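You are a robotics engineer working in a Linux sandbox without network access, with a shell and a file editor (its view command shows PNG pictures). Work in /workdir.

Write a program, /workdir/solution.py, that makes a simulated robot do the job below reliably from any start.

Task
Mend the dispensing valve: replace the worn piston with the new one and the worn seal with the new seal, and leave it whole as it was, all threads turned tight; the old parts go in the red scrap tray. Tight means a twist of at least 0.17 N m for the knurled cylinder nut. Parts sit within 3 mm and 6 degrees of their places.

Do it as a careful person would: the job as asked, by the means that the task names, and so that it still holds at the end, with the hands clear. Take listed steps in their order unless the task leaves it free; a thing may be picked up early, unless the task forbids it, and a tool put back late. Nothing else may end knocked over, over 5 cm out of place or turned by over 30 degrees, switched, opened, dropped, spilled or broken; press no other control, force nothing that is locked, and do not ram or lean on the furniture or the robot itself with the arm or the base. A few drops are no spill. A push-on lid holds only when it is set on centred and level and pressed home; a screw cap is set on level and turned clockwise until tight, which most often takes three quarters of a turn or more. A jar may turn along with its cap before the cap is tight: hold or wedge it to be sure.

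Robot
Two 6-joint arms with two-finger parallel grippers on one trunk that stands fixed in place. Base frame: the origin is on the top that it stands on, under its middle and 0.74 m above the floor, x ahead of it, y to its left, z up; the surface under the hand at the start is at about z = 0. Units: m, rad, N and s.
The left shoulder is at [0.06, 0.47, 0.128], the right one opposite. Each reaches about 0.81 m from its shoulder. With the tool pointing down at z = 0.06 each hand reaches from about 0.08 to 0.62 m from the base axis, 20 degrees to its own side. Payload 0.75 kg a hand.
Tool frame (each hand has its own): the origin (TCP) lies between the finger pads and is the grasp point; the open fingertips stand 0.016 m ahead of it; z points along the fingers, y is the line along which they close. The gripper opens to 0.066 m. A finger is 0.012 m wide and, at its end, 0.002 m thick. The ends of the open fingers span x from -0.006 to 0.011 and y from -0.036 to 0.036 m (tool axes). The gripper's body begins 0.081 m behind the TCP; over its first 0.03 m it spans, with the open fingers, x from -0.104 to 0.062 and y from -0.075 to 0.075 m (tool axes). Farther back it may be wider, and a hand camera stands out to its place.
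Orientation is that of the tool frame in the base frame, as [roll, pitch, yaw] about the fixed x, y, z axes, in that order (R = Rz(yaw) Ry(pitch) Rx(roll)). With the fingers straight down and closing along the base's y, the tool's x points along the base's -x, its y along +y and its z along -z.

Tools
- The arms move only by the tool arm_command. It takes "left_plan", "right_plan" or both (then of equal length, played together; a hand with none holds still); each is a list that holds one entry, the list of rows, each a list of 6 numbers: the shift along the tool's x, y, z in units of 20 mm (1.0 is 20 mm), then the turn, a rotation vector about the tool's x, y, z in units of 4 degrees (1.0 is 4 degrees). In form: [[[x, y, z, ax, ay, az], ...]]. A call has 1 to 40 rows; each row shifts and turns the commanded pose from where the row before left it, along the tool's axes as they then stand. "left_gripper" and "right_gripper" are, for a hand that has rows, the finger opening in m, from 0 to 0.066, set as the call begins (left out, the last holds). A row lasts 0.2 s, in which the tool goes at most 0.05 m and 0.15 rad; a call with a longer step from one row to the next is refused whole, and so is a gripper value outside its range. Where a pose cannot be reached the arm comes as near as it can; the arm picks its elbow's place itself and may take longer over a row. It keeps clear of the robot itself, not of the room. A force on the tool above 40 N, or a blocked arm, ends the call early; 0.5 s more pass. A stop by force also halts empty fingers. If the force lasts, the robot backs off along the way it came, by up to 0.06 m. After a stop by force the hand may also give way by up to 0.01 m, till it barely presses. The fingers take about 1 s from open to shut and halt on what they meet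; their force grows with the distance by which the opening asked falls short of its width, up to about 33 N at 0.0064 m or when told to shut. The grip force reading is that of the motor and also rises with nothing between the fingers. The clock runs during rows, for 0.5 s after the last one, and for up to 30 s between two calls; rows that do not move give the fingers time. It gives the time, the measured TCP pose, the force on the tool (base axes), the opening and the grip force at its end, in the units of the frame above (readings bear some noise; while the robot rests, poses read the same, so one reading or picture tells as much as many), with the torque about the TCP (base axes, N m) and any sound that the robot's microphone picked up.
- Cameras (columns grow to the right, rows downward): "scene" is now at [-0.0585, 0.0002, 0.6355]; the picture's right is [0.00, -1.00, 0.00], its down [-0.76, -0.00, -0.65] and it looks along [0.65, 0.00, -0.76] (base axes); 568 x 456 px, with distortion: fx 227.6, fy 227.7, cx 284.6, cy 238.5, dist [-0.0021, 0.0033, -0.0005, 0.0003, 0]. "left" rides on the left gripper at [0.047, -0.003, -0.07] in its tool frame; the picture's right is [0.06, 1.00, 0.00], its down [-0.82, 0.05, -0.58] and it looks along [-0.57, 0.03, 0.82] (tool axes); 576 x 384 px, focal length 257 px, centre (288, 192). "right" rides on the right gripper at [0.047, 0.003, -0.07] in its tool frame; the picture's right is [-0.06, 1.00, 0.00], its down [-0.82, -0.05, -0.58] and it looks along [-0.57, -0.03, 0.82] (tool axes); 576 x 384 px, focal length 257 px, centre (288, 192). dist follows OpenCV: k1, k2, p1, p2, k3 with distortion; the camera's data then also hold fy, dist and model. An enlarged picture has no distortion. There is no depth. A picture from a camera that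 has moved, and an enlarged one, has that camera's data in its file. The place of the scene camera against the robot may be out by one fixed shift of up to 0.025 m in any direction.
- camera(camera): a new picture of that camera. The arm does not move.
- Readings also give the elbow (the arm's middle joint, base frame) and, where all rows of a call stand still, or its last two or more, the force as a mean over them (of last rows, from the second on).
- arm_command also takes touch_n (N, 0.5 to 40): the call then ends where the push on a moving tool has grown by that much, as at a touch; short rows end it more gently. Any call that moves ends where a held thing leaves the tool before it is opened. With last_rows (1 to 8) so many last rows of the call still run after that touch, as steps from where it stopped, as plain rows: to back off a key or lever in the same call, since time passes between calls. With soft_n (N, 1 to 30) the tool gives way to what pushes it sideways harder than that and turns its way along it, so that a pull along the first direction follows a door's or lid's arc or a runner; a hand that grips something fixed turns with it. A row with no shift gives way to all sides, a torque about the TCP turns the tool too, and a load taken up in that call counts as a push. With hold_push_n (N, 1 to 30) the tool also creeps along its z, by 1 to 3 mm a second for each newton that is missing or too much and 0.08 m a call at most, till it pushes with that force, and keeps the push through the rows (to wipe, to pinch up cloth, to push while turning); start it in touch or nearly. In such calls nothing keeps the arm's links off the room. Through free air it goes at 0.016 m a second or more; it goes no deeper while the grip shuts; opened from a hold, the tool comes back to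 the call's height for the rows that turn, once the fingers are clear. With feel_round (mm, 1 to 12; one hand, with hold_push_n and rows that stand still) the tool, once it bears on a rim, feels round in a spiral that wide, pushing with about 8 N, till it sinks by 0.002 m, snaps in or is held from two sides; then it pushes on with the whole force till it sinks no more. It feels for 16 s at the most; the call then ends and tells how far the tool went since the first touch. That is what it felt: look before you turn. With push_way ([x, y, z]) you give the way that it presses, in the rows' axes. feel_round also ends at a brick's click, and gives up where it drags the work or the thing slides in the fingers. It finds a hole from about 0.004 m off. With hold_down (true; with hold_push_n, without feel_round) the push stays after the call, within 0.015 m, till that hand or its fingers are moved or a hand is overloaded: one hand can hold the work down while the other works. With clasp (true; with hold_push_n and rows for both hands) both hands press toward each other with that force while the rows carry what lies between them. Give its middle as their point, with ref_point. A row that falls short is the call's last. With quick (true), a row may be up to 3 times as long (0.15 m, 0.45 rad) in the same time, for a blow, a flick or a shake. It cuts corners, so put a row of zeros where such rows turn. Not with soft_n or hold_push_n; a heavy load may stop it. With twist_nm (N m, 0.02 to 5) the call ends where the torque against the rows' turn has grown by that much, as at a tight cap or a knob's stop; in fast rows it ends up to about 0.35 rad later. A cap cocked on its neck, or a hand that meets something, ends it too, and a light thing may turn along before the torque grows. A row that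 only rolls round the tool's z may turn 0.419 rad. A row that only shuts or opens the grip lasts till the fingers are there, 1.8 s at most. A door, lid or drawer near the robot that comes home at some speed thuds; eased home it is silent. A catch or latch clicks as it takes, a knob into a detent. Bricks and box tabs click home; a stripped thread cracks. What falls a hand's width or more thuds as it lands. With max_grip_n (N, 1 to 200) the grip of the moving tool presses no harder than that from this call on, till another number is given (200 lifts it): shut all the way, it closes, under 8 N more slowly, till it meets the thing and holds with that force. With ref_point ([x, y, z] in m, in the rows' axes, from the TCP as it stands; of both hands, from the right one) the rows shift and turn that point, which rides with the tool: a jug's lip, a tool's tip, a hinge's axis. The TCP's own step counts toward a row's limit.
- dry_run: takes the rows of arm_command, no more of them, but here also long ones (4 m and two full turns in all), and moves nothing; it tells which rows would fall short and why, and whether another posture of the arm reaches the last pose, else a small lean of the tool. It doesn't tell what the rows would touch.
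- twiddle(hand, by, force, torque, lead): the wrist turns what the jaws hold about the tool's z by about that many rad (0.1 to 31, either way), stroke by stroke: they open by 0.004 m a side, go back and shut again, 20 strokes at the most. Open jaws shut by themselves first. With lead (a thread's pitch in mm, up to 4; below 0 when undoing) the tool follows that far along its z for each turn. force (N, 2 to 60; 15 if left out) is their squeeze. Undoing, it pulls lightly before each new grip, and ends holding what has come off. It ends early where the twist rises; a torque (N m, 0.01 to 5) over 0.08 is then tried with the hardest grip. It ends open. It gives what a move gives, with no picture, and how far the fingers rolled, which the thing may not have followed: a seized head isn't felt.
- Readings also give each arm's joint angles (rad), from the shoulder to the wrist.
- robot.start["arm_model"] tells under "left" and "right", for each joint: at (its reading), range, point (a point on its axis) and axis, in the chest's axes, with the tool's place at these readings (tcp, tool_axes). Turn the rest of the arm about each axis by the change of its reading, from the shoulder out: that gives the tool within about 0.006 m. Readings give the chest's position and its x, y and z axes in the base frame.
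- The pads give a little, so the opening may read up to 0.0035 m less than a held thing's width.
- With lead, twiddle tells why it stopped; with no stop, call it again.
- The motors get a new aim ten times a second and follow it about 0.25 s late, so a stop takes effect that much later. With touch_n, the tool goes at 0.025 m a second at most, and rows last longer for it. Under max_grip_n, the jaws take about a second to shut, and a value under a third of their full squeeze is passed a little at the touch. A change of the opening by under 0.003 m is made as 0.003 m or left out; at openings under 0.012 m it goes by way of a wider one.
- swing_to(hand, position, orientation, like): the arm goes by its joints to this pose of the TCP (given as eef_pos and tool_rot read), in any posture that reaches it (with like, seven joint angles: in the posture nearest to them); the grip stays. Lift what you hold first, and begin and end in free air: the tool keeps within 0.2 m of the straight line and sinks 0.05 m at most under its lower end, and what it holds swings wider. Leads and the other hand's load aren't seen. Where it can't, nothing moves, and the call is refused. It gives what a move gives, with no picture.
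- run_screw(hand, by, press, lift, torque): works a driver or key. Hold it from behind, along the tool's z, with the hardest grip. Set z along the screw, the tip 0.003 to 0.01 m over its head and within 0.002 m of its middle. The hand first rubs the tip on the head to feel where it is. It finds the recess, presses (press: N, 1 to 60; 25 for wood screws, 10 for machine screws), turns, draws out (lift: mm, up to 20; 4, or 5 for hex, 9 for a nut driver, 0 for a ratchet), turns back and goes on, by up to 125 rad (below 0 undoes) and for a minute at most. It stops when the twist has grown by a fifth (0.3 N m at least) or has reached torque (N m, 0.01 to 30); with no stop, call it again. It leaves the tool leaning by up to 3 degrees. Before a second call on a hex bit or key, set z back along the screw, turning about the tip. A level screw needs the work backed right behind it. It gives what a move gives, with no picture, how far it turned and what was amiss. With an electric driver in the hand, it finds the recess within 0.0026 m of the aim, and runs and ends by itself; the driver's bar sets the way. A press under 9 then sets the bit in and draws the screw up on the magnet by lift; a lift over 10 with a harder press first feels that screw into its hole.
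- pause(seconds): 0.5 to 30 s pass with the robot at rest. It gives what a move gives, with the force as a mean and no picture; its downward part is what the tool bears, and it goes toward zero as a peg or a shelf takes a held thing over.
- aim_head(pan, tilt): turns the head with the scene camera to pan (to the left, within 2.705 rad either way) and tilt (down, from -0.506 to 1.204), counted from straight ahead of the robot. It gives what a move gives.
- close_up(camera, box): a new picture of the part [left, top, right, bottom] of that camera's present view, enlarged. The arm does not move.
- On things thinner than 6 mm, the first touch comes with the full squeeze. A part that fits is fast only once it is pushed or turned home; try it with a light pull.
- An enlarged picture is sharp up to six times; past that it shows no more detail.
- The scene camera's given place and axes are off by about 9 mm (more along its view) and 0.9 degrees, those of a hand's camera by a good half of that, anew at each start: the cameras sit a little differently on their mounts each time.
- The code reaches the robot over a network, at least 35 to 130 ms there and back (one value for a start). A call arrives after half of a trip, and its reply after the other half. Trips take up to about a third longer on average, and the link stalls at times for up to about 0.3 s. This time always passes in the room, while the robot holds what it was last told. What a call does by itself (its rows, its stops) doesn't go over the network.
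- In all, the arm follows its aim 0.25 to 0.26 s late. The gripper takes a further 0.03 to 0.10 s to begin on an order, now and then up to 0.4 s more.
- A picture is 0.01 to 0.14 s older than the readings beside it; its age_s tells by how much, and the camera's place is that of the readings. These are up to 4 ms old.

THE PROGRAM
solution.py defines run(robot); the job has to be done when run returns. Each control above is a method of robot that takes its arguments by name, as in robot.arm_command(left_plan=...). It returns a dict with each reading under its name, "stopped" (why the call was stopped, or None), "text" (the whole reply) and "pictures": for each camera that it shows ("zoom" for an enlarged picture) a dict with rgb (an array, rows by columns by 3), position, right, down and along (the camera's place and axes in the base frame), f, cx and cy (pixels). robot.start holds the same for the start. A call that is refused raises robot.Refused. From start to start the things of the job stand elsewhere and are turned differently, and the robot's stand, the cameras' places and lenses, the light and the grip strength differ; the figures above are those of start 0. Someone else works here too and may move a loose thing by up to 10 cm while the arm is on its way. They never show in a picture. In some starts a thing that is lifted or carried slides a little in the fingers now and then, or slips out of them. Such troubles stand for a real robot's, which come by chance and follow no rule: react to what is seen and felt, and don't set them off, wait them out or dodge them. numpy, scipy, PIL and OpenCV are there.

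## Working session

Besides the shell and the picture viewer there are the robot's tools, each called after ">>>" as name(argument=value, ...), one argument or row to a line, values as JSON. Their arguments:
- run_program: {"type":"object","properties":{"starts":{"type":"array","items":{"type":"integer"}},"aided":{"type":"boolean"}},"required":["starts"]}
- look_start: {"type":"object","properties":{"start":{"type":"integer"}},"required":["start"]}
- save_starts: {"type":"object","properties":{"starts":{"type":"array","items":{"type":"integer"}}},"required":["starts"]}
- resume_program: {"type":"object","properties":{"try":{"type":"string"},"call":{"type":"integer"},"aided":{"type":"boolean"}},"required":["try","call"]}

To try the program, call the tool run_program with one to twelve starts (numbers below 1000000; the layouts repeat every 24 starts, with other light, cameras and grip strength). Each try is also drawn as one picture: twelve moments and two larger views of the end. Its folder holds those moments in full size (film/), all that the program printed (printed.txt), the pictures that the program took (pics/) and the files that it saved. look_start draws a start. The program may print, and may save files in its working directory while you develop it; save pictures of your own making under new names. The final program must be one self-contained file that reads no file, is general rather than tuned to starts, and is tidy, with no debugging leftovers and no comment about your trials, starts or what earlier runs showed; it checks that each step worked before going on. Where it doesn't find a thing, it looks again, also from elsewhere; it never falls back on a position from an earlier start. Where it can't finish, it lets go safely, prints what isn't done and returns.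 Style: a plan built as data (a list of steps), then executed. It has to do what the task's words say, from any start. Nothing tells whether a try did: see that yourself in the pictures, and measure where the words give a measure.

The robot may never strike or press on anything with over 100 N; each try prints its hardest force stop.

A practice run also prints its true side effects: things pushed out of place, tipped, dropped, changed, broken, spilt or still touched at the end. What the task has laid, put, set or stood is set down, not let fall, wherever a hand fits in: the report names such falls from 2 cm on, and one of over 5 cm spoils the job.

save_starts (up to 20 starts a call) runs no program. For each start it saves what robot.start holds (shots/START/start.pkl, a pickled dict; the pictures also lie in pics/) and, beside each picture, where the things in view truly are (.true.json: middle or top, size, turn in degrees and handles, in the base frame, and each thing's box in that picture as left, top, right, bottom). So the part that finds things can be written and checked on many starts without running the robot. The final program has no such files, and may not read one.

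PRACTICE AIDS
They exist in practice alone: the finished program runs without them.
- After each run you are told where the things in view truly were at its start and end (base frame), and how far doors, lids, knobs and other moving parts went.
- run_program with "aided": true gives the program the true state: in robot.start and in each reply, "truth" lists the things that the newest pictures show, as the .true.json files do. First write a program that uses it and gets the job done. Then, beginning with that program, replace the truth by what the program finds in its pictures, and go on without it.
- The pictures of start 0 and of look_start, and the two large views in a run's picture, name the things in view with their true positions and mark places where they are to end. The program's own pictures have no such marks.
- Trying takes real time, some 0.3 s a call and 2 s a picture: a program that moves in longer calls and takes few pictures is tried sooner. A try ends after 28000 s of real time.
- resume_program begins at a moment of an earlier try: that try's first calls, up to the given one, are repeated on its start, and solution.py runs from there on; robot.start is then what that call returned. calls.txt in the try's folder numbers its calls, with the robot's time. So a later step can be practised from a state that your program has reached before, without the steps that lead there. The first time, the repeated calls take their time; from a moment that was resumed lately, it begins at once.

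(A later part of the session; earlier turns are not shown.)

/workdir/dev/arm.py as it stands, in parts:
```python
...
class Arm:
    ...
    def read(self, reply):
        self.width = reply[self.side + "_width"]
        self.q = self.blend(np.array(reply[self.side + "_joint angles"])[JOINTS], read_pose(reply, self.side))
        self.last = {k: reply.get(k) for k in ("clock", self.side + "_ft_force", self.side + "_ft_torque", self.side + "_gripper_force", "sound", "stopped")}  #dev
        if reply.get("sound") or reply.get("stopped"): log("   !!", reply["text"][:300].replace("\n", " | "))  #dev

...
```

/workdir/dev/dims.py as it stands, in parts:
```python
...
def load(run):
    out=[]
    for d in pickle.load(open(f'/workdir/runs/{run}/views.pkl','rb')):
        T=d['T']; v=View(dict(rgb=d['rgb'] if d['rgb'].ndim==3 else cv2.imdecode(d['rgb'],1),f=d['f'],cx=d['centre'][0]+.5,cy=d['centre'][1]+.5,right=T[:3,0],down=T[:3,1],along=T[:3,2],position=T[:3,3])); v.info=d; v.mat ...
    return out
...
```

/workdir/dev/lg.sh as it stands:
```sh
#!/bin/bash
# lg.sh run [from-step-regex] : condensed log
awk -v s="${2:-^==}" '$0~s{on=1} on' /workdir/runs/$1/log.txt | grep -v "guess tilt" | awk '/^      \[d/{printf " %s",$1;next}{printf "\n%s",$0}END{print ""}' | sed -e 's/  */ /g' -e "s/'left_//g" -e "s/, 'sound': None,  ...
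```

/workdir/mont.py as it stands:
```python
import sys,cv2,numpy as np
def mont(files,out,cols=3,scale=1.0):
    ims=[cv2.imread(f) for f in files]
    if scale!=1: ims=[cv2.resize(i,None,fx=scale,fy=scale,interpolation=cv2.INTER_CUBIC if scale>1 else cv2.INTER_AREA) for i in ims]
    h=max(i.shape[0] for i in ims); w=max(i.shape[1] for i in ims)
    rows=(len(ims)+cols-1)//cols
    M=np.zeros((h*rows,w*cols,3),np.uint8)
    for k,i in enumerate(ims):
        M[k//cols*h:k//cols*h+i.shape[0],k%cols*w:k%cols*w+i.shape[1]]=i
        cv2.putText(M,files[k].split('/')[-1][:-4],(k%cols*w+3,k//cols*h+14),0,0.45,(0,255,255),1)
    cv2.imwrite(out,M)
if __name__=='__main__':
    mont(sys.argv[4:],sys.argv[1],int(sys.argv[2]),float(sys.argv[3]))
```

```bash
cd /workdir/dev; ./lg.sh 022_start8 '^== 10' | grep -v -E "^ (travel|look)" | sed -e 's/gripper_force/gf/' | head -190
```

```text
== 10 fit the new seal call 230 t 425 [d011]
 sight new seal sure 1.26 [ 0.51 0.23 -1.04] [d012]
 move t 435 miss [ 0.93 0.96 -1.86 3.66 0.99 -0.4 ] w 0.0354 F [-1.9, 4.3, -0.6]
 measure new seal share 0.97 n 275 [-0.08 -0.24 0.03 -0.17 0.72 -0. ] [d013]
 move t 437 miss [ 0.28 0.64 -1.72 1.12 4.26 1.01] w 0.0354 F [-1.8, 6.3, -2.6]
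 move t 439 miss [ 0.17 0.09 -0.6 1.2 0.92 1.1 ] w 0.0354 F [-2.5, 7.4, -2.5]
 move t 443 miss [-0.56 0.34 -5.27 7.99 3.25 2.06] w 0.0205 F [-0.6, 1.0, -2.8]
 measure new seal share 0.95 n 175 [ 0.47 0.13 0.42 0.68 -3.34 -0.01] [d014]
 move t 451 miss [ 0.16 -0.39 -0.64 2.71 -0.79 -3.17] w 0.0205 F [0.2, -0.2, 0.7]
 measure new seal share 0.98 n 126 [ 0.01 -0.08 -0.26 2.07 1.1 0. ] [d016]
 trimmed in 0 [-0.24 -0.2 ]
 sunk to [-0.63 0.03 6.03] entry 10.0 tilt [ 8.98 -17.58]
 move t 455 miss [ 0.02 -0.5 4.71 -7.39 -2.73 1.08] w 0.0205 F [4.4, -4.5, 7.2]
 lowered to [-0.21 -0.7 3.69]
 move t 458 miss [-0.01 0.44 -1.08 -2.76 -0.81 -1.19] w 0.0205 F [1.1, -3.1, 8.9]
 pushed with 6 [-0.2 -0.33 1.61] {'clock': 458.2, ft_force': [1.1, -3.1, 8.9], ft_torque': [0.15, 0.01, 0.0], gf': 33.4}
 move t 461 miss [-0.02 -0.17 -1.58 -2.25 -1.12 0.76] w 0.0205 F [4.8, -8.9, 23.6]
 pushed with 14 [-0.19 -0.57 -0.97] {'clock': 461.3, ft_force': [4.8, -8.9, 23.6], ft_torque': [0.31, 0.13, 0.01], gf': 32.6}
 move t 465 miss [-0.56 -0.03 -1.98 1.02 2.22 1.14] w 0.0354 F [-1.6, 3.2, -4.3]
 measure new seal share 0.98 n 121 [ 0.09 -0.24 -0.46 3.94 -1.31 0. ] [d018]
 move t 469 miss [ 0.55 -0.21 1.65 -4.7 -2.24 4.23] w 0.0124 F [1.3, -1.9, 2.3]
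 move t 472 miss [-0.21 0.34 -0.32 -0.21 0.86 -0.09] w 0.0124 F [1.1, -0.9, 1.5]
 move t 475 miss [-0.03 -0.19 -0.22 -1.53 -1.23 -0.96] w 0.0124 F [5.6, -9.8, 35.6]
 pressed to [ 0.02 -0.25 -0.22] {'clock': 474.8, ft_force': [5.6, -9.8, 35.6], ft_torque': [0.22, 0.28, -0.02], gf': 0.0}
 move t 478 miss [-0.05 0.1 -0.6 0.71 1.61 -2.81] w 0.0124 F [-0.2, 0.4, -2.9]
 measure new seal share 1.00 n 123 [ 0.14 -0.26 -0.05 5.22 -2.28 -0. ] [d021]
== 11 fit the new piston call 262 t 479 [d022]
 sight new piston sure 1.07 [-0.11 0.4 -0.58] [d023]
 move t 489 miss [-0.22 0.64 -0.8 -1.07 2.59 0.69] w 0.0475 F [-1.6, 6.1, -0.6]
 measure new piston share 0.88 n 540 [ 0.16 -0.13 0.29 0.8 2.74 0.02] [d024]
 move t 491 miss [-0.49 0.03 1.31 -0.42 0.5 0.63] w 0.0475 F [-3.6, 13.6, -2.4]
 move t 493 miss [ 0.29 0.2 -1.67 4.45 -1.78 0.97] w 0.0475 F [-3.0, 7.9, -0.6]
 move t 497 miss [ 0.1 -0.76 -5.67 7.19 1.96 2.69] w 0.0327 F [0.9, -3.5, -3.9]
 measure new piston share 0.89 n 468 [ 0.39 -0.14 1.38 -12.74 9.03 0.15] [d025]
 move t 505 miss [ 0.9 -1.45 1.87 -6.35 -1.47 4.49] w 0.0324 F [3.9, -5.8, 2.1]
 measure new piston share 0.89 n 452 [-0.03 0.15 -0.01 4.32 3.28 -0.02] [d027]
 move t 507 miss [-0.43 -0.04 -0.98 -0.3 2.64 0.58] w 0.0324 F [4.1, -8.4, 0.7]
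 trimmed in 1 [-0.02 0.31]
 sunk to [ 0.03 0.38 30.19] entry 34.0 tilt [ 4.94 -12.28]
 move t 513 miss [ -0.05 -0.58 8.53 -12.33 -5.06 -3.38] w 0.0324 F [0.4, -2.0, 13.0]
 lowered to [ 0.22 -1.01 7.51]
 move t 516 miss [-0.2 0.2 -0.29 -0.89 -1.11 -0.49] w 0.0324 F [3.3, -5.7, 12.3]
 pushed with 6 [ 0.08 -0.85 6.22] {'clock': 516.2, ft_force': [3.3, -5.7, 12.3], ft_torque': [0.22, 0.15, -0.03], gf': 32.9}
 move t 519 miss [-0.09 0.48 -4.57 -1.11 -3.78 -2.57] w 0.0324 F [1.9, -4.1, 10.5]
 pushed with 14 [ 0.19 -0.43 0.65] {'clock': 519.2, ft_force': [1.9, -4.1, 10.5], ft_torque': [-0.33, -0.15, -0.02], gf': 33.5}
 move t 524 miss [-0.46 0.69 -1.87 1.29 0.61 -3.01] w 0.0464 F [-1.0, 0.4, -4.5]
 measure new piston share 0.93 n 528 [-0.02 -0.06 -0.36 0.07 -5.61 -0. ] [d029]
== 12 fit the spring call 287 t 524 [d030]
 sight spring sure 1.02 [ 0.38 -0.94 -2.96] [d031]
 move t 534 miss [-1.06 2. -1.99 8.87 4.68 -1.11] w 0.0335 F [-2.5, 3.3, -1.2]
 measure spring share 0.90 n 211 [-0.36 -0.2 -0.24 23.77 0.34 -0.02] [d032]
 move t 536 miss [-0.73 0.41 0.11 0.06 3.76 -0.81] w 0.0335 F [-3.4, 6.1, -2.1]
 move t 540 miss [ 1.27 -1.4 1.58 -6.78 -2.53 1.8 ] w 0.0194 F [1.0, -1.9, -2.1]
 measure spring share 0.89 n 132 [ 0.34 -0.57 -0.33 -14.54 -2.56 -0.02] [d033]
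 move t 548 miss [-1.06 0.42 -0.21 1.61 4.54 -0.44] w 0.0194 F [-0.2, 0.9, 0.8]
 measure spring share 0.95 n 131 [ 0.13 0.16 0.09 -0.5 -0.52 0. ] [d035]
 trimmed in 2 [ 0.26 -0.27]
 sunk to [-0.17 -0.15 3.84] entry 10.0 tilt [ 10.42 -16.45]
 move t 554 miss [ 0.5 0.21 0.32 0.4 -0.62 -0.47] w 0.0194 F [0.0, -0.8, -1.2]
 lowered to [ 0.43 0.14 -0.68]
 move t 559 miss [ 1.28 -0.12 -2.98 3.06 -1.17 -0.56] w 0.0335 F [1.3, -2.5, -1.5]
 measure spring share 0.93 n 199 [ 0.2 0.15 -0.25 6.77 -6.65 -0.01] [d037]
== 13 fit the cylinder call 309 t 559 [d038]
 sight cylinder sure 1.16 [-0.52 -0.79 0.15] [d039]
 move t 570 miss [-0.8 -0.18 0.36 1.97 0.74 -0.97] w 0.0613 F [-1.5, 2.8, -1.1]
 measure cylinder share 0.94 n 263 [ 0.23 0.07 0.1 -3.24 -2.43 1. ] [d040]
 move t 575 miss [-0.64 0.77 -4.43 4.02 5.76 1.49] w 0.0478 F [1.3, -1.3, -7.2]
 measure cylinder share 0.93 n 228 [ 0.99 0.06 0.04 -5.25 -5.19 1.37] [d041]
 move t 584 miss [ 0.96 -0.32 -0.39 -0.26 -0.42 -1.45] w 0.0478 F [6.4, -10.6, 1.0]
 measure cylinder share 0.96 n 224 [-0.08 -0.03 -0.07 -0.61 1.63 0.12] [d043]
 trimmed in 3 [ 0.14 -0.3 ]
 sunk to [-0.45 0.33 53.66] entry 61.0 tilt [ 18.28 -24.59]
 move t 594 miss [-0.64 -0.03 1.18 0.95 1.91 -2.82] w 0.0478 F [4.1, -5.0, 6.0]
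 lowered to [-0.94 0.18 0.18]
 move t 598 miss [-0.04 -0.68 2.02 -6.77 -2.94 -1.03] w 0.0618 F [1.3, -2.5, -2.1]
 measure cylinder share 0.93 n 209 [-0.13 0.03 -0.22 1.07 1.51 -1.92] [d045] [d046]
== 14 screw the right nut tight call 333 t 602 [d047]
 sight right nut sure 1.18 [0.46 0.97 0.62] [d048]
 move t 612 miss [ 0.88 -0.28 -0.76 3.02 -0.76 1.36] w 0.0348 F [-0.4, -1.3, -0.6]
 measure right nut share 0.93 n 154 [-0.04 -0.4 -0.22 2.27 0.84 -0.01] [d049]
 move t 614 miss [-0.4 -0.89 1.71 -5.65 -4.37 4.62] w 0.0348 F [-0.6, -0.4, -3.8]
 move t 616 miss [-0.07 -0.36 0.26 -1.2 -2.9 0.6 ] w 0.0348 F [-1.2, -0.7, -1.4]
 move t 620 miss [ 0.58 0.73 0.47 -0.14 0.97 -3.77] w 0.0208 F [-0.2, -4.1, -2.1]
 measure right nut share 0.88 n 122 [ 0.36 0.65 0.8 3.81 39.35 -0.17] [d050]
 move t 627 miss [-0.18 -0.87 -1.66 3.35 2.62 -2.06] w 0.0208 F [0.3, 3.0, -0.9]
 measure right nut share 1.00 n 112 [ 0.3 0.17 -0.28 29.6 -30.18 -0.24] [d052]
 move t 629 miss [-1.47 -0.72 -1.68 1.39 -0.72 -5.45] w 0.0208 F [0.9, -3.4, 0.7]
 move t 631 miss [ 0.42 -0.22 -0.35 -1.12 -0.42 0.69] w 0.0208 F [2.8, -3.5, 0.2]
 trimmed in 6 [-0.1 -0.37]
 sunk to [0.17 0.19 6.09] entry 9.000000000000002 tilt [ 9.81 -17.39]
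 run down: height 5.6 [ -0.86 -27.88 147.19] twist 0.004 {'clock': 644.5, ft_force': [1.9, -2.6, 4.5], ft_torque': [0.32, 0.24, 0.1], gf': 7.5}
 measure right nut share 0.88 n 154 [ 0.72 -0.01 -0.38 5.33 5.26 -0. ] [d053]
 move t 652 miss [ 0.27 -1.38 -0.94 2.8 0.57 -0.24] w 0.0311 F [3.3, -10.5, 0.6]
 move t 654 miss [ 0.42 0.21 0.3 -0.61 4.02 0.18] w 0.0311 F [3.0, -7.2, 0.7]
 run down: height 4.5 [ -0.19 -28.92 147.22] twist 0.037 {'clock': 659.0, ft_force': [1.1, -4.2, 0.0], ft_torque': [0.17, 0.18, 0.02], gf': 6.4}
 measure right nut share 0.92 n 154 [ 0.54 0. -0.25 5.24 4.76 0. ] [d054]
 run down: height 3.5 [ 0.29 -29.02 146.23] twist 0.057 {'clock': 669.7, ft_force': [0.9, -2.8, 0.4], ft_torque': [0.11, 0.08, 0.03], gf': 7.1}
 measure right nut share 0.91 n 154 [ 0.88 0.17 -0.11 1.78 5.12 0. ] [d055]
 run down: height 2.5 [ 0.39 -29.08 146.06] twist 0.048 {'clock': 680.3, ft_force': [1.1, -0.8, -0.2], ft_torque': [0.11, 0.07, 0.03], gf': 7.9}
 measure right nut share 0.90 n 154 [ 0.6 -0.2 0.01 1.41 5.34 0.01] [d056]
 move t 687 miss [ 0.08 -0.51 1.52 -2.52 -3.71 2.32] w 0.0305 F [1.5, -1.8, 0.6]
 move t 689 miss [-1.11 1.23 -1.43 4.63 2.52 3.3 ] w 0.0305 F [-1.2, 0.9, -0.5]
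 run down: height 1.6 [ 0.41 -29.24 143.33] twist 0.044 {'clock': 694.5, ft_force': [2.0, -2.7, 0.1], ft_torque': [-0.19, 0.05, 0.06], gf': 6.3}
 measure right nut share 0.90 n 154 [0.67 0.16 0.01 2.69 5.42 0.01] [d057]
 run down: height 0.7 [ 0.6 -29.22 143.17] twist -0.011 {'clock': 705.1, ft_force': [2.0, -4.3, 4.6], ft_torque': [0.32, 0.12, 0.05], gf': 6.6}
 measure right nut share 0.90 n 154 [0.56 0.06 0.12 3.16 7.08 0.01] [d058]
 move t 712 miss [ 0.63 0.26 1.02 -1.16 -2.59 1.52] w 0.0308 F [-2.6, 7.7, -4.3]
 move t 714 miss [-1.04 0.14 -0.12 0.29 2.71 -4.39] w 0.0308 F [-2.6, 4.1, -1.8]
 run down: height 0.0 [ 0.02 -28.91 142.62] twist -0.001 {'clock': 719.4, ft_force': [2.7, -3.4, 1.5], ft_torque': [0.12, 0.2, 0.08], gf': 6.2}
 measure right nut share 0.86 n 154 [ 0.63 0.1 -0.14 3.55 5.12 0.01] [d059]
 move t 726 miss [ 0.1 -0.1 0.57 0.99 1.1 0.31] w 0.0300 F [-4.3, 8.9, -4.7]
 run down: height 0.0 [ 0.85 -29.97 142.07] twist 0.022 {'clock': 731.8, ft_force': [3.9, -7.3, 4.2], ft_torque': [0.27, 0.11, 0.04], gf': 6.7}
 measure right nut share 0.86 n 154 [ 0.43 -0.07 -0.42 6.12 4.65 0.01] [d060]
 move t 739 miss [ 0.4 0.41 0.31 0.73 -1.22 -5.1 ] w 0.0305 F [-0.4, 0.3, -0.8]
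 !! clock: 742.8 | left_eef_pos: [0.2332, 0.0859, 0.1439] | left_tool_rot: [-3.107, -0.094, 2.211] | left_ft_force: [-0.3, 2.5, -1.2] | left_ft_torque: [0.19, 0.06, -0.06] | left_width: 0.00
 TROUBLE the left arm was stopped: stopped in row 10 (left hand): the force on the tool passed its limit at 63 N (the readings are from after the stop); the commanded pose is now the measure
 move t 747 miss [ 0.24 -2.39 -1.98 -0.15 2.06 -0.07] w 0.0340 F [3.1, -7.2, 1.6]
 measure right nut share 0.89 n 153 [ 0.17 0.1 0.69 -3.64 0.74 -0.01] [d062]
 move t 755 miss [-0.24 -0.11 -2.35 9.75 6.44 -0.42] w 0.0340 F [0.8, -2.8, 4.9]
 move t 757 miss [ 0.3 0.31 -2.96 0.25 -2.37 1.93] w 0.0340 F [0.8, -2.1, -1.4]
 move t 758 miss [-0.04 0.95 -1.38 3.89 0.22 -1.21] w 0.0340 F [1.2, -0.3, -1.3]
 run down: height 0.1 [ -0.06 -29.23 141.16] twist 0.048 {'clock': 762.3, ft_force': [1.3, -5.0, 4.3], ft_torque': [0.23, 0.16, 0.08], gf': 8.3}
 measure right nut share 0.90 n 154 [-0.03 0.37 -0.19 3.9 4.55 0. ] [d064]
 move t 769 miss [-0.26 -0.69 0.43 -4.05 1.69 0.25] w 0.0305 F [-1.0, 0.9, -1.4]
 !! clock: 773.3 | left_eef_pos: [0.2316, 0.0849, 0.1441] | left_tool_rot: [-3.089, -0.1, 2.189] | left_ft_force: [-2.0, 4.5, -2.2] | left_ft_torque: [0.07, -0.06, -0.02] | left_width: 0.009
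 TROUBLE the left arm was stopped: stopped in row 10 (left hand): the force on the tool passed its limit at 65 N (the readings are from after the stop); the commanded pose is now the measure
Traceback (most recent call last):
 File "solution.py", line 1793, in carry_out
 if step(bench, bench.things.get(name)):
 ~~~~^^^^^^^^^^^^^^^^^^^^^^^^^^^^^^^
 File "solution.py", line 1756, in fasten
 screw_on(bench, arm, nut)
 ~~~~~~~~^^^^^^^^^^^^^^^^^
 File "solution.py", line 1660, in screw_on
 turn(arm, nut, -STROKE, 0.003)
 ~~~~^^^^^^^^^^^^^^^^^^^^^^^^^^
 File "solution.py", line 1632, in turn
 arm.roll(to, sink=sink)
 ~~~~~~~~^^^^^^^^^^^^^^^
 File "solution.py", line 929, in roll
 self.send([[0, 0, sink / 0.02, 0, 0, 0]] * bool(sink) + [[0, 0, 0, 0, 0, -np.degrees(turn / rows) / 4]] * rows + [[0] * 6])
 ~~~~~~~~~^^^^^^^^^^^^^^^^^^^^^^^^^^^^^^^^^^^^^^^^^^^^^^^^^^^^^^^^^^^^^^^^^^^^^^^^^^^^^^^^^^^^^^^^^^^^^^^^^^^^^^^^^^^^^^^^^^
 File "solution.py", line 797, in send
 raise Trouble("the %s arm was stopped: %s" % (self.side, reply["stopped"]))
<run_path>.Trouble: the left arm was stopped: stopped in row 10 (left hand): the force on the tool passed its limit at 65 N (the readings are from after the stop); the commanded pose is now 

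During handling of the above exception, another exception occurred:

Traceback (most recent call last):
 File "solution.py", line 1883, in run
 if not carry_out(bench,action,name):
 ~~~~~~~~~^^^^^^^^^^^^^^^^^^^
 File "solution.py", line 1797, in carry_out
 log(" TROUBLE", trouble, "| call", bench.robot.number()); bench.robot.troubled() #dev
 ~~~~~~~~~~~~~~~~~~~~^^
 File "solution.py", line 1870, in _troubled
 if self.troubles>=TROUBLES: raise Halt('too many troubles')
 ^^^^^^^^^^^^^^^^^^^^^^^^^^^^^^^
<run_path>.Halt: too many troubles
```

```bash
cd /workdir/dev; python3 - <<'EOF'
import pickle,numpy as np
np.set_printoptions(precision=3,suppress=True,linewidth=200)
C=pickle.load(open('../runs/022_start8/calls.pkl','rb'))
for i,(n,kw,r,dt) in enumerate(C):
    if r.get('clock',0)>712 and n=='arm_command' and r['clock']<748:
        rows=np.array(kw['left_plan'][0])
        print(i+208,r['clock'],len(rows),rows.sum(0),{k:v for k,v in kw.items() if k!='left_plan'},'->',np.array(r['left_eef_pos']),np.array(r['left_joint angles']),r['left_width'],r['left_gripper_force'],r['left_ft_force'],r['left_ft_torque'])
        if r['stopped']: print(r['text'][-400:])
EOF
cd ..; ls runs/022_start8/film | tr '\n' ' '; python3 mont.py pics/a.png 3 0.9 runs/022_start8/d059* runs/022_start8/d060* runs/022_start8/d061* runs/022_start8/d062* runs/022_start8/d064* $(ls runs/022_start8/film/* | tail -1)
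```

```text
392 712.2 6 [ 0.007  0.028  0.087 -0.034 -0.172  0.106] {} -> [0.252 0.078 0.146] [1.101 0.304 0.    1.438 0.031 1.426 2.845] 0.0308 0.0 [-2.6, 7.7, -4.3] [-0.29, -0.04, -0.02]
393 714.0 6 [-0.046  0.036  0.091 -0.04  -0.058  0.035] {} -> [0.251 0.078 0.145] [1.103 0.304 0.    1.442 0.035 1.428 2.841] 0.0308 0.1 [-2.6, 4.1, -1.8] [-0.2, -0.14, 0.02]
394 715.4 4 [ 0.003  0.012 -0.158  0.016  0.101  0.018] {'max_grip_n': 8, 'left_gripper': 0.0} -> [0.252 0.078 0.145] [1.101 0.304 0.    1.442 0.031 1.426 2.841] 0.0213 6.9 [-0.6, 2.6, 0.4] [-0.22, -0.06, -0.01]
395 719.4 17 [ 0.     0.     0.15   0.     0.    81.515] {} -> [0.252 0.078 0.144] [ 1.101  0.304  0.     1.443  0.033  1.421 -2.848] 0.0211 6.2 [2.7, -3.4, 1.5] [0.12, 0.2, 0.08]
396 720.8 4 [ 0.04  -0.037 -0.122  0.004  0.057 -0.053] {'max_grip_n': 200, 'left_gripper': 0.0306} -> [0.252 0.078 0.144] [ 1.101  0.304  0.     1.443  0.033  1.421 -2.85 ] 0.03 0.1 [-3.1, 4.8, -3.8] [-0.23, -0.11, 0.04]
397 724.5 16 [  0.      0.      0.      0.      0.    -81.609] {} -> [0.252 0.077 0.145] [1.101 0.304 0.    1.443 0.033 1.419 2.841] 0.03 0.0 [3.2, -5.1, 1.7] [0.22, 0.08, -0.03]
399 726.4 6 [ 0.028  0.004  0.107 -0.013 -0.098  0.104] {} -> [0.252 0.078 0.144] [1.101 0.307 0.    1.438 0.033 1.428 2.843] 0.03 0.1 [-4.3, 8.9, -4.7] [-0.29, -0.04, 0.02]
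400 727.8 4 [-0.021 -0.004 -0.113  0.011  0.06   0.001] {'max_grip_n': 8, 'left_gripper': 0.0} -> [0.252 0.078 0.145] [1.101 0.307 0.    1.438 0.033 1.428 2.843] 0.0213 8.6 [-2.3, 4.5, -2.2] [-0.25, -0.1, 0.0]
401 731.8 17 [ 0.     0.     0.15   0.     0.    81.544] {} -> [0.252 0.077 0.143] [ 1.101  0.305  0.     1.443  0.031  1.417 -2.845] 0.0216 6.7 [3.9, -7.3, 4.2] [0.27, 0.11, 0.04]
402 733.2 4 [ 0.059  0.    -0.103 -0.013  0.112 -0.065] {'max_grip_n': 200, 'left_gripper': 0.0306} -> [0.253 0.077 0.144] [ 1.101  0.305  0.     1.442  0.031  1.415 -2.85 ] 0.0305 0.0 [-2.2, 4.7, -4.3] [-0.2, -0.11, -0.04]
403 737.0 16 [  0.      0.      0.      0.      0.    -81.577] {} -> [0.253 0.077 0.144] [1.101 0.305 0.    1.442 0.031 1.415 2.84 ] 0.0305 0.1 [1.0, -2.1, 0.2] [0.15, 0.08, -0.01]
405 738.9 6 [-0.06   0.05   0.119 -0.069 -0.175  0.142] {} -> [0.252 0.078 0.144] [1.101 0.305 0.    1.442 0.031 1.424 2.834] 0.0305 0.0 [-0.4, 0.3, -0.8] [0.0, 0.06, -0.04]
406 740.2 4 [-0.014 -0.024 -0.136  0.042  0.086  0.045] {'max_grip_n': 8, 'left_gripper': 0.0} -> [0.252 0.078 0.144] [1.101 0.305 0.    1.442 0.031 1.426 2.834] 0.0216 8.2 [-0.6, -1.3, -0.7] [0.0, -0.07, 0.01]
407 742.8 17 [ 0.     0.     0.15   0.     0.    81.457] {} -> [0.233 0.086 0.144] [1.122 0.293 0.    1.463 0.052 1.473 0.187] 0.0089 0.0 [-0.3, 2.5, -1.2] [0.19, 0.06, -0.06]
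left joints allow a turn about the tool's z of: [3.142, -2.793]
chest position: [-0.0, -0.0, 0.1281]
chest axes: [[1.0, -0.0001, 0.0], [0.0001, 1.0, 0.0], [0.0, 0.0, 1.0]]
head pan, tilt: [0.152, 1.051]
stops so far: 1, the hardest at 63 N
stopped in row 10 (left hand): the force on the tool passed its limit at 63 N (the readings are from after the stop); the commanded pose is now the measured one
408 744.6 4 [0. 0. 0. 0. 0. 0.] {'max_grip_n': 200, 'left_gripper': 0.034} -> [0.233 0.085 0.144] [1.122 0.293 0.    1.463 0.058 1.47  0.187] 0.034 0.0 [0.5, 1.1, 1.0] [0.22, 0.17, -0.03]
409 747.2 10 [ 0.026 -0.103 -2.4    0.107 -0.127  0.033] {} -> [0.235 0.081 0.187] [1.121 0.293 0.    1.319 0.059 1.613 0.188] 0.034 0.1 [3.1, -7.2, 1.6] [0.27, 0.02, 0.0]
00_349s.png 01_369s.png 02_420s.png 03_443s.png 04_467s.png 05_519s.png 06_548s.png 07_614s.png 08_650s.png 09_685s.png 10_764s.png 11_773s.png 
```

View /workdir/pics/a.png

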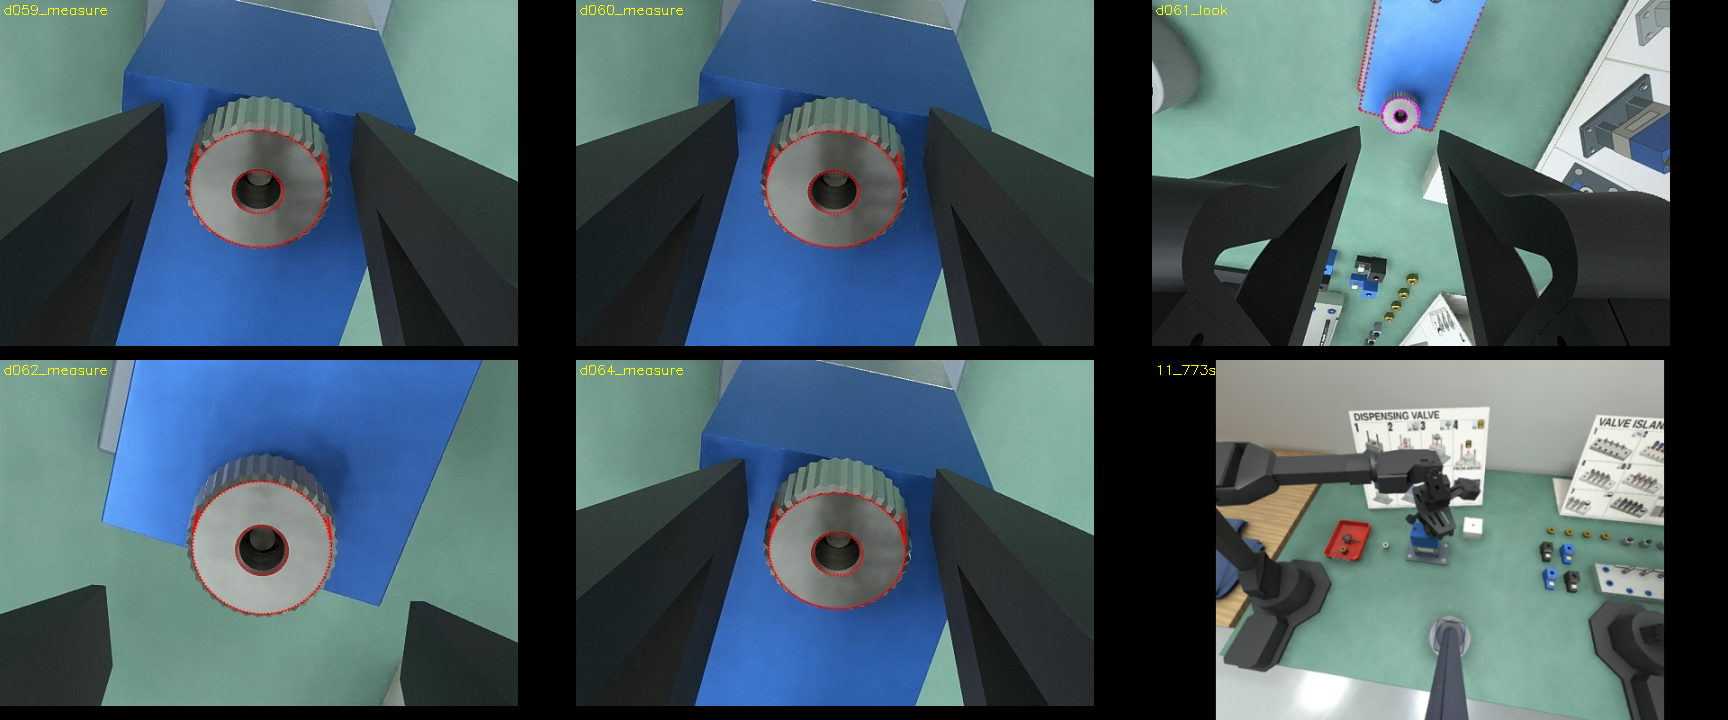

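```bash
cd /workdir; cat > solution.py <<'EOF'
import numpy as np
def run(robot):
    f=open('log.txt','w')
    def call(rows,**k):
        return robot.arm_command(left_plan=[rows],**k)
    r=call([[0]*6]*4,left_gripper=0.0,max_grip_n=200); q0=r['left_joint angles'][6]; cmd=q0; base=None; hot=0
    for k in range(150):
        step=0.03 if hot else 0.12
        if cmd-step<-2.85:
            call([[0]*6]*4,left_gripper=0.031); call([[0,0,0,0,0,-np.degrees(.38)/4]]*10); cmd+=3.8; call([[0]*6]*4,left_gripper=0.0); print('regrip',file=f)
        cmd-=step; r=call([[0,0,0,0,0,np.degrees(step)/4]])
        lag=r['left_joint angles'][6]-cmd
        print('%.1f cmd %.3f q %.3f lag %.3f tz %.2f w %.4f'%(r['clock'],cmd,r['left_joint angles'][6],lag*10.4,r['left_ft_torque'][2],r['left_width']),r['left_eef_pos'],r.get('sound'),r['stopped'],file=f)
        if hot or lag*10.4>0.11: hot+=1
        if hot>36 or r['stopped']: break
    f.close()
EOF
```

```text
(no output)
```

>>> resume_program(
  try="022_start8",
  call=394,
)

```text
start 8: the program ran to its end; ended at 799 s after 101 calls; force stops 0; side effects: dv nut1 is still touched; picture: runs/023_start8/film.png
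truly, at the start (base frame, m): new seal middle [0.268, -0.01, 0.011], turned -147.0 degrees; new piston middle [0.205, -0.001, 0.029], turned -176.0 degrees; blue air cylinder middle [0.25, 0.1, 0.098], turned -90.0 degrees; knurled cylinder nut middle [0.25, 0.129, 0.131], turned -90.0 degrees; knurled cylinder nut middle [0.25, 0.071, 0.131], turned -90.0 degrees; scrap top [0.25, 0.365, 0.004], turned -90.0 degrees; red scrap tray middle [0.25, 0.365, 0.014], turned -90.0 degrees; manifold bar middle [0.222, -0.55, 0.035], turned -90.0 degrees; knurled coil nut middle [0.385, -0.416, 0.007], turned -90.0 degrees; blue valve coil middle [0.293, -0.335, 0.016], turned -90.0 degrees; knurled coil nut middle [0.385, -0.358, 0.007], turned -90.0 degrees; black valve coil middle [0.201, -0.335, 0.016], turned -90.0 degrees; valve island leaflet middle [0.559, -0.55, 0.133], turned -90.0 degrees; valve leaflet middle [0.53, 0.159, 0.133], turned -80.0 degrees; black valve coil middle [0.293, -0.273, 0.016], turned -90.0 degrees; knurled coil nut middle [0.385, -0.3, 0.007], turned -90.0 degrees
truly, at the end (base frame, m): blue air cylinder middle [0.25, 0.1, 0.098], turned -90.0 degrees; knurled cylinder nut middle [0.25, 0.24, 0.007], turned 113.0 degrees; worn piston middle [0.252, 0.354, 0.017], turned 48.0 degrees; worn seal middle [0.211, 0.365, 0.015], turned 0.0 degrees; scrap top [0.251, 0.364, 0.004], turned -90.0 degrees; piston holder middle [0.35, -0.035, 0.019], turned -90.0 degrees; valve leaflet middle [0.53, 0.159, 0.133], turned -80.0 degrees; red scrap tray middle [0.251, 0.364, 0.014], turned -90.0 degrees; manifold bar middle [0.222, -0.55, 0.035], turned -90.0 degrees; knurled coil nut middle [0.385, -0.416, 0.007], turned -90.0 degrees; blue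 valve coil middle [0.293, -0.335, 0.016], turned -90.0 degrees; knurled coil nut middle [0.385, -0.358, 0.007], turned -90.0 degrees; black valve coil middle [0.201, -0.335, 0.016], turned -90.0 degrees; valve island leaflet middle [0.559, -0.55, 0.133], turned -90.0 degrees; black valve coil middle [0.293, -0.273, 0.016], turned -90.0 degrees; knurled coil nut middle [0.385, -0.3, 0.007], turned -90.0 degrees
```

```bash
cd /workdir; awk '{print $1,$5,$7,$9,$11,$12,$13,$14,($15=="None"?"":$15),($16=="None"?"":$16)}' runs/023_start8/log.txt | awk 'NR%4==0 || NR>50'
```

```text
720.0 2.368 0.052 0.08 0.0205 [0.2521, 0.0784, 0.1447]  
723.2 1.890 0.073 0.04 0.0205 [0.2523, 0.0783, 0.1446]  
726.3 1.405 0.021 0.04 0.0205 [0.2525, 0.078, 0.1445]  
729.4 0.929 0.062 0.04 0.0205 [0.2525, 0.0777, 0.1446]  
732.5 0.445 0.021 0.07 0.0205 [0.2523, 0.0774, 0.1446]  
735.7 -0.031 0.062 0.05 0.0205 [0.2521, 0.0773, 0.1446]  
738.8 -0.511 0.062 0.04 0.0205 [0.252, 0.0771, 0.1446]  
741.9 -0.993 0.042 0.07 0.0205 [0.2518, 0.0771, 0.1445]  
745.2 -1.473 0.042 0.09 0.0205 [0.2517, 0.0773, 0.1445]  
748.4 -1.958 -0.010 -0.04 0.0205 [0.2516, 0.0775, 0.1444]  
751.7 -2.436 0.010 0.01 0.0205 [0.2514, 0.0779, 0.1444]  
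regrip         
762.1 0.644 0.010 0.04 0.0205 [0.2507, 0.0784, 0.1451]  
762.9 0.520 -0.031 0.05 0.0205 [0.2507, 0.0784, 0.1448]  
763.7 0.400 -0.031 0.08 0.0205 [0.2508, 0.0785, 0.1448]  
764.5 0.283 0.000 0.11 0.0205 [0.2509, 0.0786, 0.1448]  
765.2 0.157 -0.062 0.06 0.0205 [0.2511, 0.0787, 0.1448]  
766.0 0.040 -0.031 0.05 0.0205 [0.2512, 0.0788, 0.1448]  
766.8 -0.077 0.000 0.03 0.0205 [0.2515, 0.0789, 0.1448]  
767.6 -0.199 -0.021 0.03 0.0205 [0.2517, 0.0789, 0.1447]  
768.3 -0.319 -0.021 0.08 0.0205 [0.2518, 0.0789, 0.1447]  
769.1 -0.436 0.010 0.16 0.0205 [0.252, 0.079, 0.1447]  
769.9 -0.548 0.094 0.23 0.0203 [0.2521, 0.0792, 0.145]  
770.7 -0.658 0.198 0.32 0.0203 [0.2522, 0.0792, 0.145]  
771.5 -0.689 0.187 0.30 0.0203 [0.2522, 0.0791, 0.145]  
772.3 -0.721 0.166 0.34 0.0203 [0.2522, 0.0791, 0.145]  
773.1 -0.750 0.177 0.31 0.0205 [0.2523, 0.0793, 0.145]  
773.9 -0.778 0.198 0.35 0.0205 [0.2524, 0.0794, 0.145]  
774.7 -0.810 0.177 0.36 0.0205 [0.2525, 0.0795, 0.145]  
775.5 -0.841 0.166 0.39 0.0205 [0.2526, 0.0797, 0.145]  
776.2 -0.871 0.166 0.35 0.0205 [0.2527, 0.0798, 0.1449]  
777.0 -0.909 0.083 0.12 0.0205 [0.253, 0.08, 0.1449]  
777.8 -0.939 0.083 0.14 0.0203 [0.2531, 0.0803, 0.1449]  
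778.6 -0.972 0.052 0.20 0.0203 [0.2533, 0.0806, 0.1449]  
779.4 -1.002 0.052 0.11 0.0200 [0.2536, 0.0807, 0.1449]  
780.1 -1.026 0.114 0.16 0.0200 [0.2539, 0.081, 0.145]  
780.9 -1.058 0.094 0.26 0.0200 [0.2541, 0.0812, 0.145]  
781.7 -1.093 0.042 0.24 0.0200 [0.2544, 0.0814, 0.145]  
782.5 -1.117 0.104 0.25 0.0200 [0.2545, 0.0816, 0.1449]  
783.3 -1.148 0.094 0.30 0.0200 [0.2548, 0.0817, 0.145]  
784.0 -1.190 -0.031 0.07 0.0194 [0.2559, 0.082, 0.1451]  
784.8 -1.216 0.010 0.20 0.0194 [0.2561, 0.0821, 0.1451]  
785.6 -1.248 -0.010 0.01 0.0192 [0.2564, 0.0822, 0.145]  
786.4 -1.290 -0.135 -0.04 0.0184 [0.257, 0.0826, 0.1453]  
787.2 -1.312 -0.052 0.02 0.0181 [0.2573, 0.0826, 0.1453]  
788.0 -1.342 -0.052 -0.02 0.0181 [0.2576, 0.0825, 0.145]  
788.7 -1.368 -0.010 0.12 0.0178 [0.2579, 0.0825, 0.145]  
789.5 -1.396 0.010 0.12 0.0178 [0.2583, 0.0825, 0.1449]  
790.3 -1.431 -0.042 0.07 0.0173 [0.2588, 0.0826, 0.1452]  
791.1 -1.456 0.010 0.15 0.0173 [0.2591, 0.0826, 0.1452]  
791.9 -1.477 0.104 0.27 0.0173 [0.2592, 0.0827, 0.1452]  
792.6 -1.497 0.208 0.42 0.0173 [0.2593, 0.0826, 0.1452]  
793.4 -1.527 0.208 0.44 0.0173 [0.2595, 0.0823, 0.1451]  
794.2 -1.553 0.250 0.49 0.0173 [0.2596, 0.0822, 0.1451]  
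795.0 -1.578 0.302 0.46 0.0173 [0.2597, 0.082, 0.1451]  
795.8 -1.611 0.270 0.51 0.0175 [0.2598, 0.0816, 0.1452]  
796.5 -1.667 0.000 0.20 0.0167 [0.2603, 0.0815, 0.1453]  
797.3 -1.691 0.062 0.21 0.0165 [0.2606, 0.0814, 0.1454]  
798.1 -1.717 0.104 0.24 0.0159 [0.2612, 0.0814, 0.1452]  
798.9 -1.744 0.135 0.26 0.0154 [0.262, 0.0811, 0.1452]  
```

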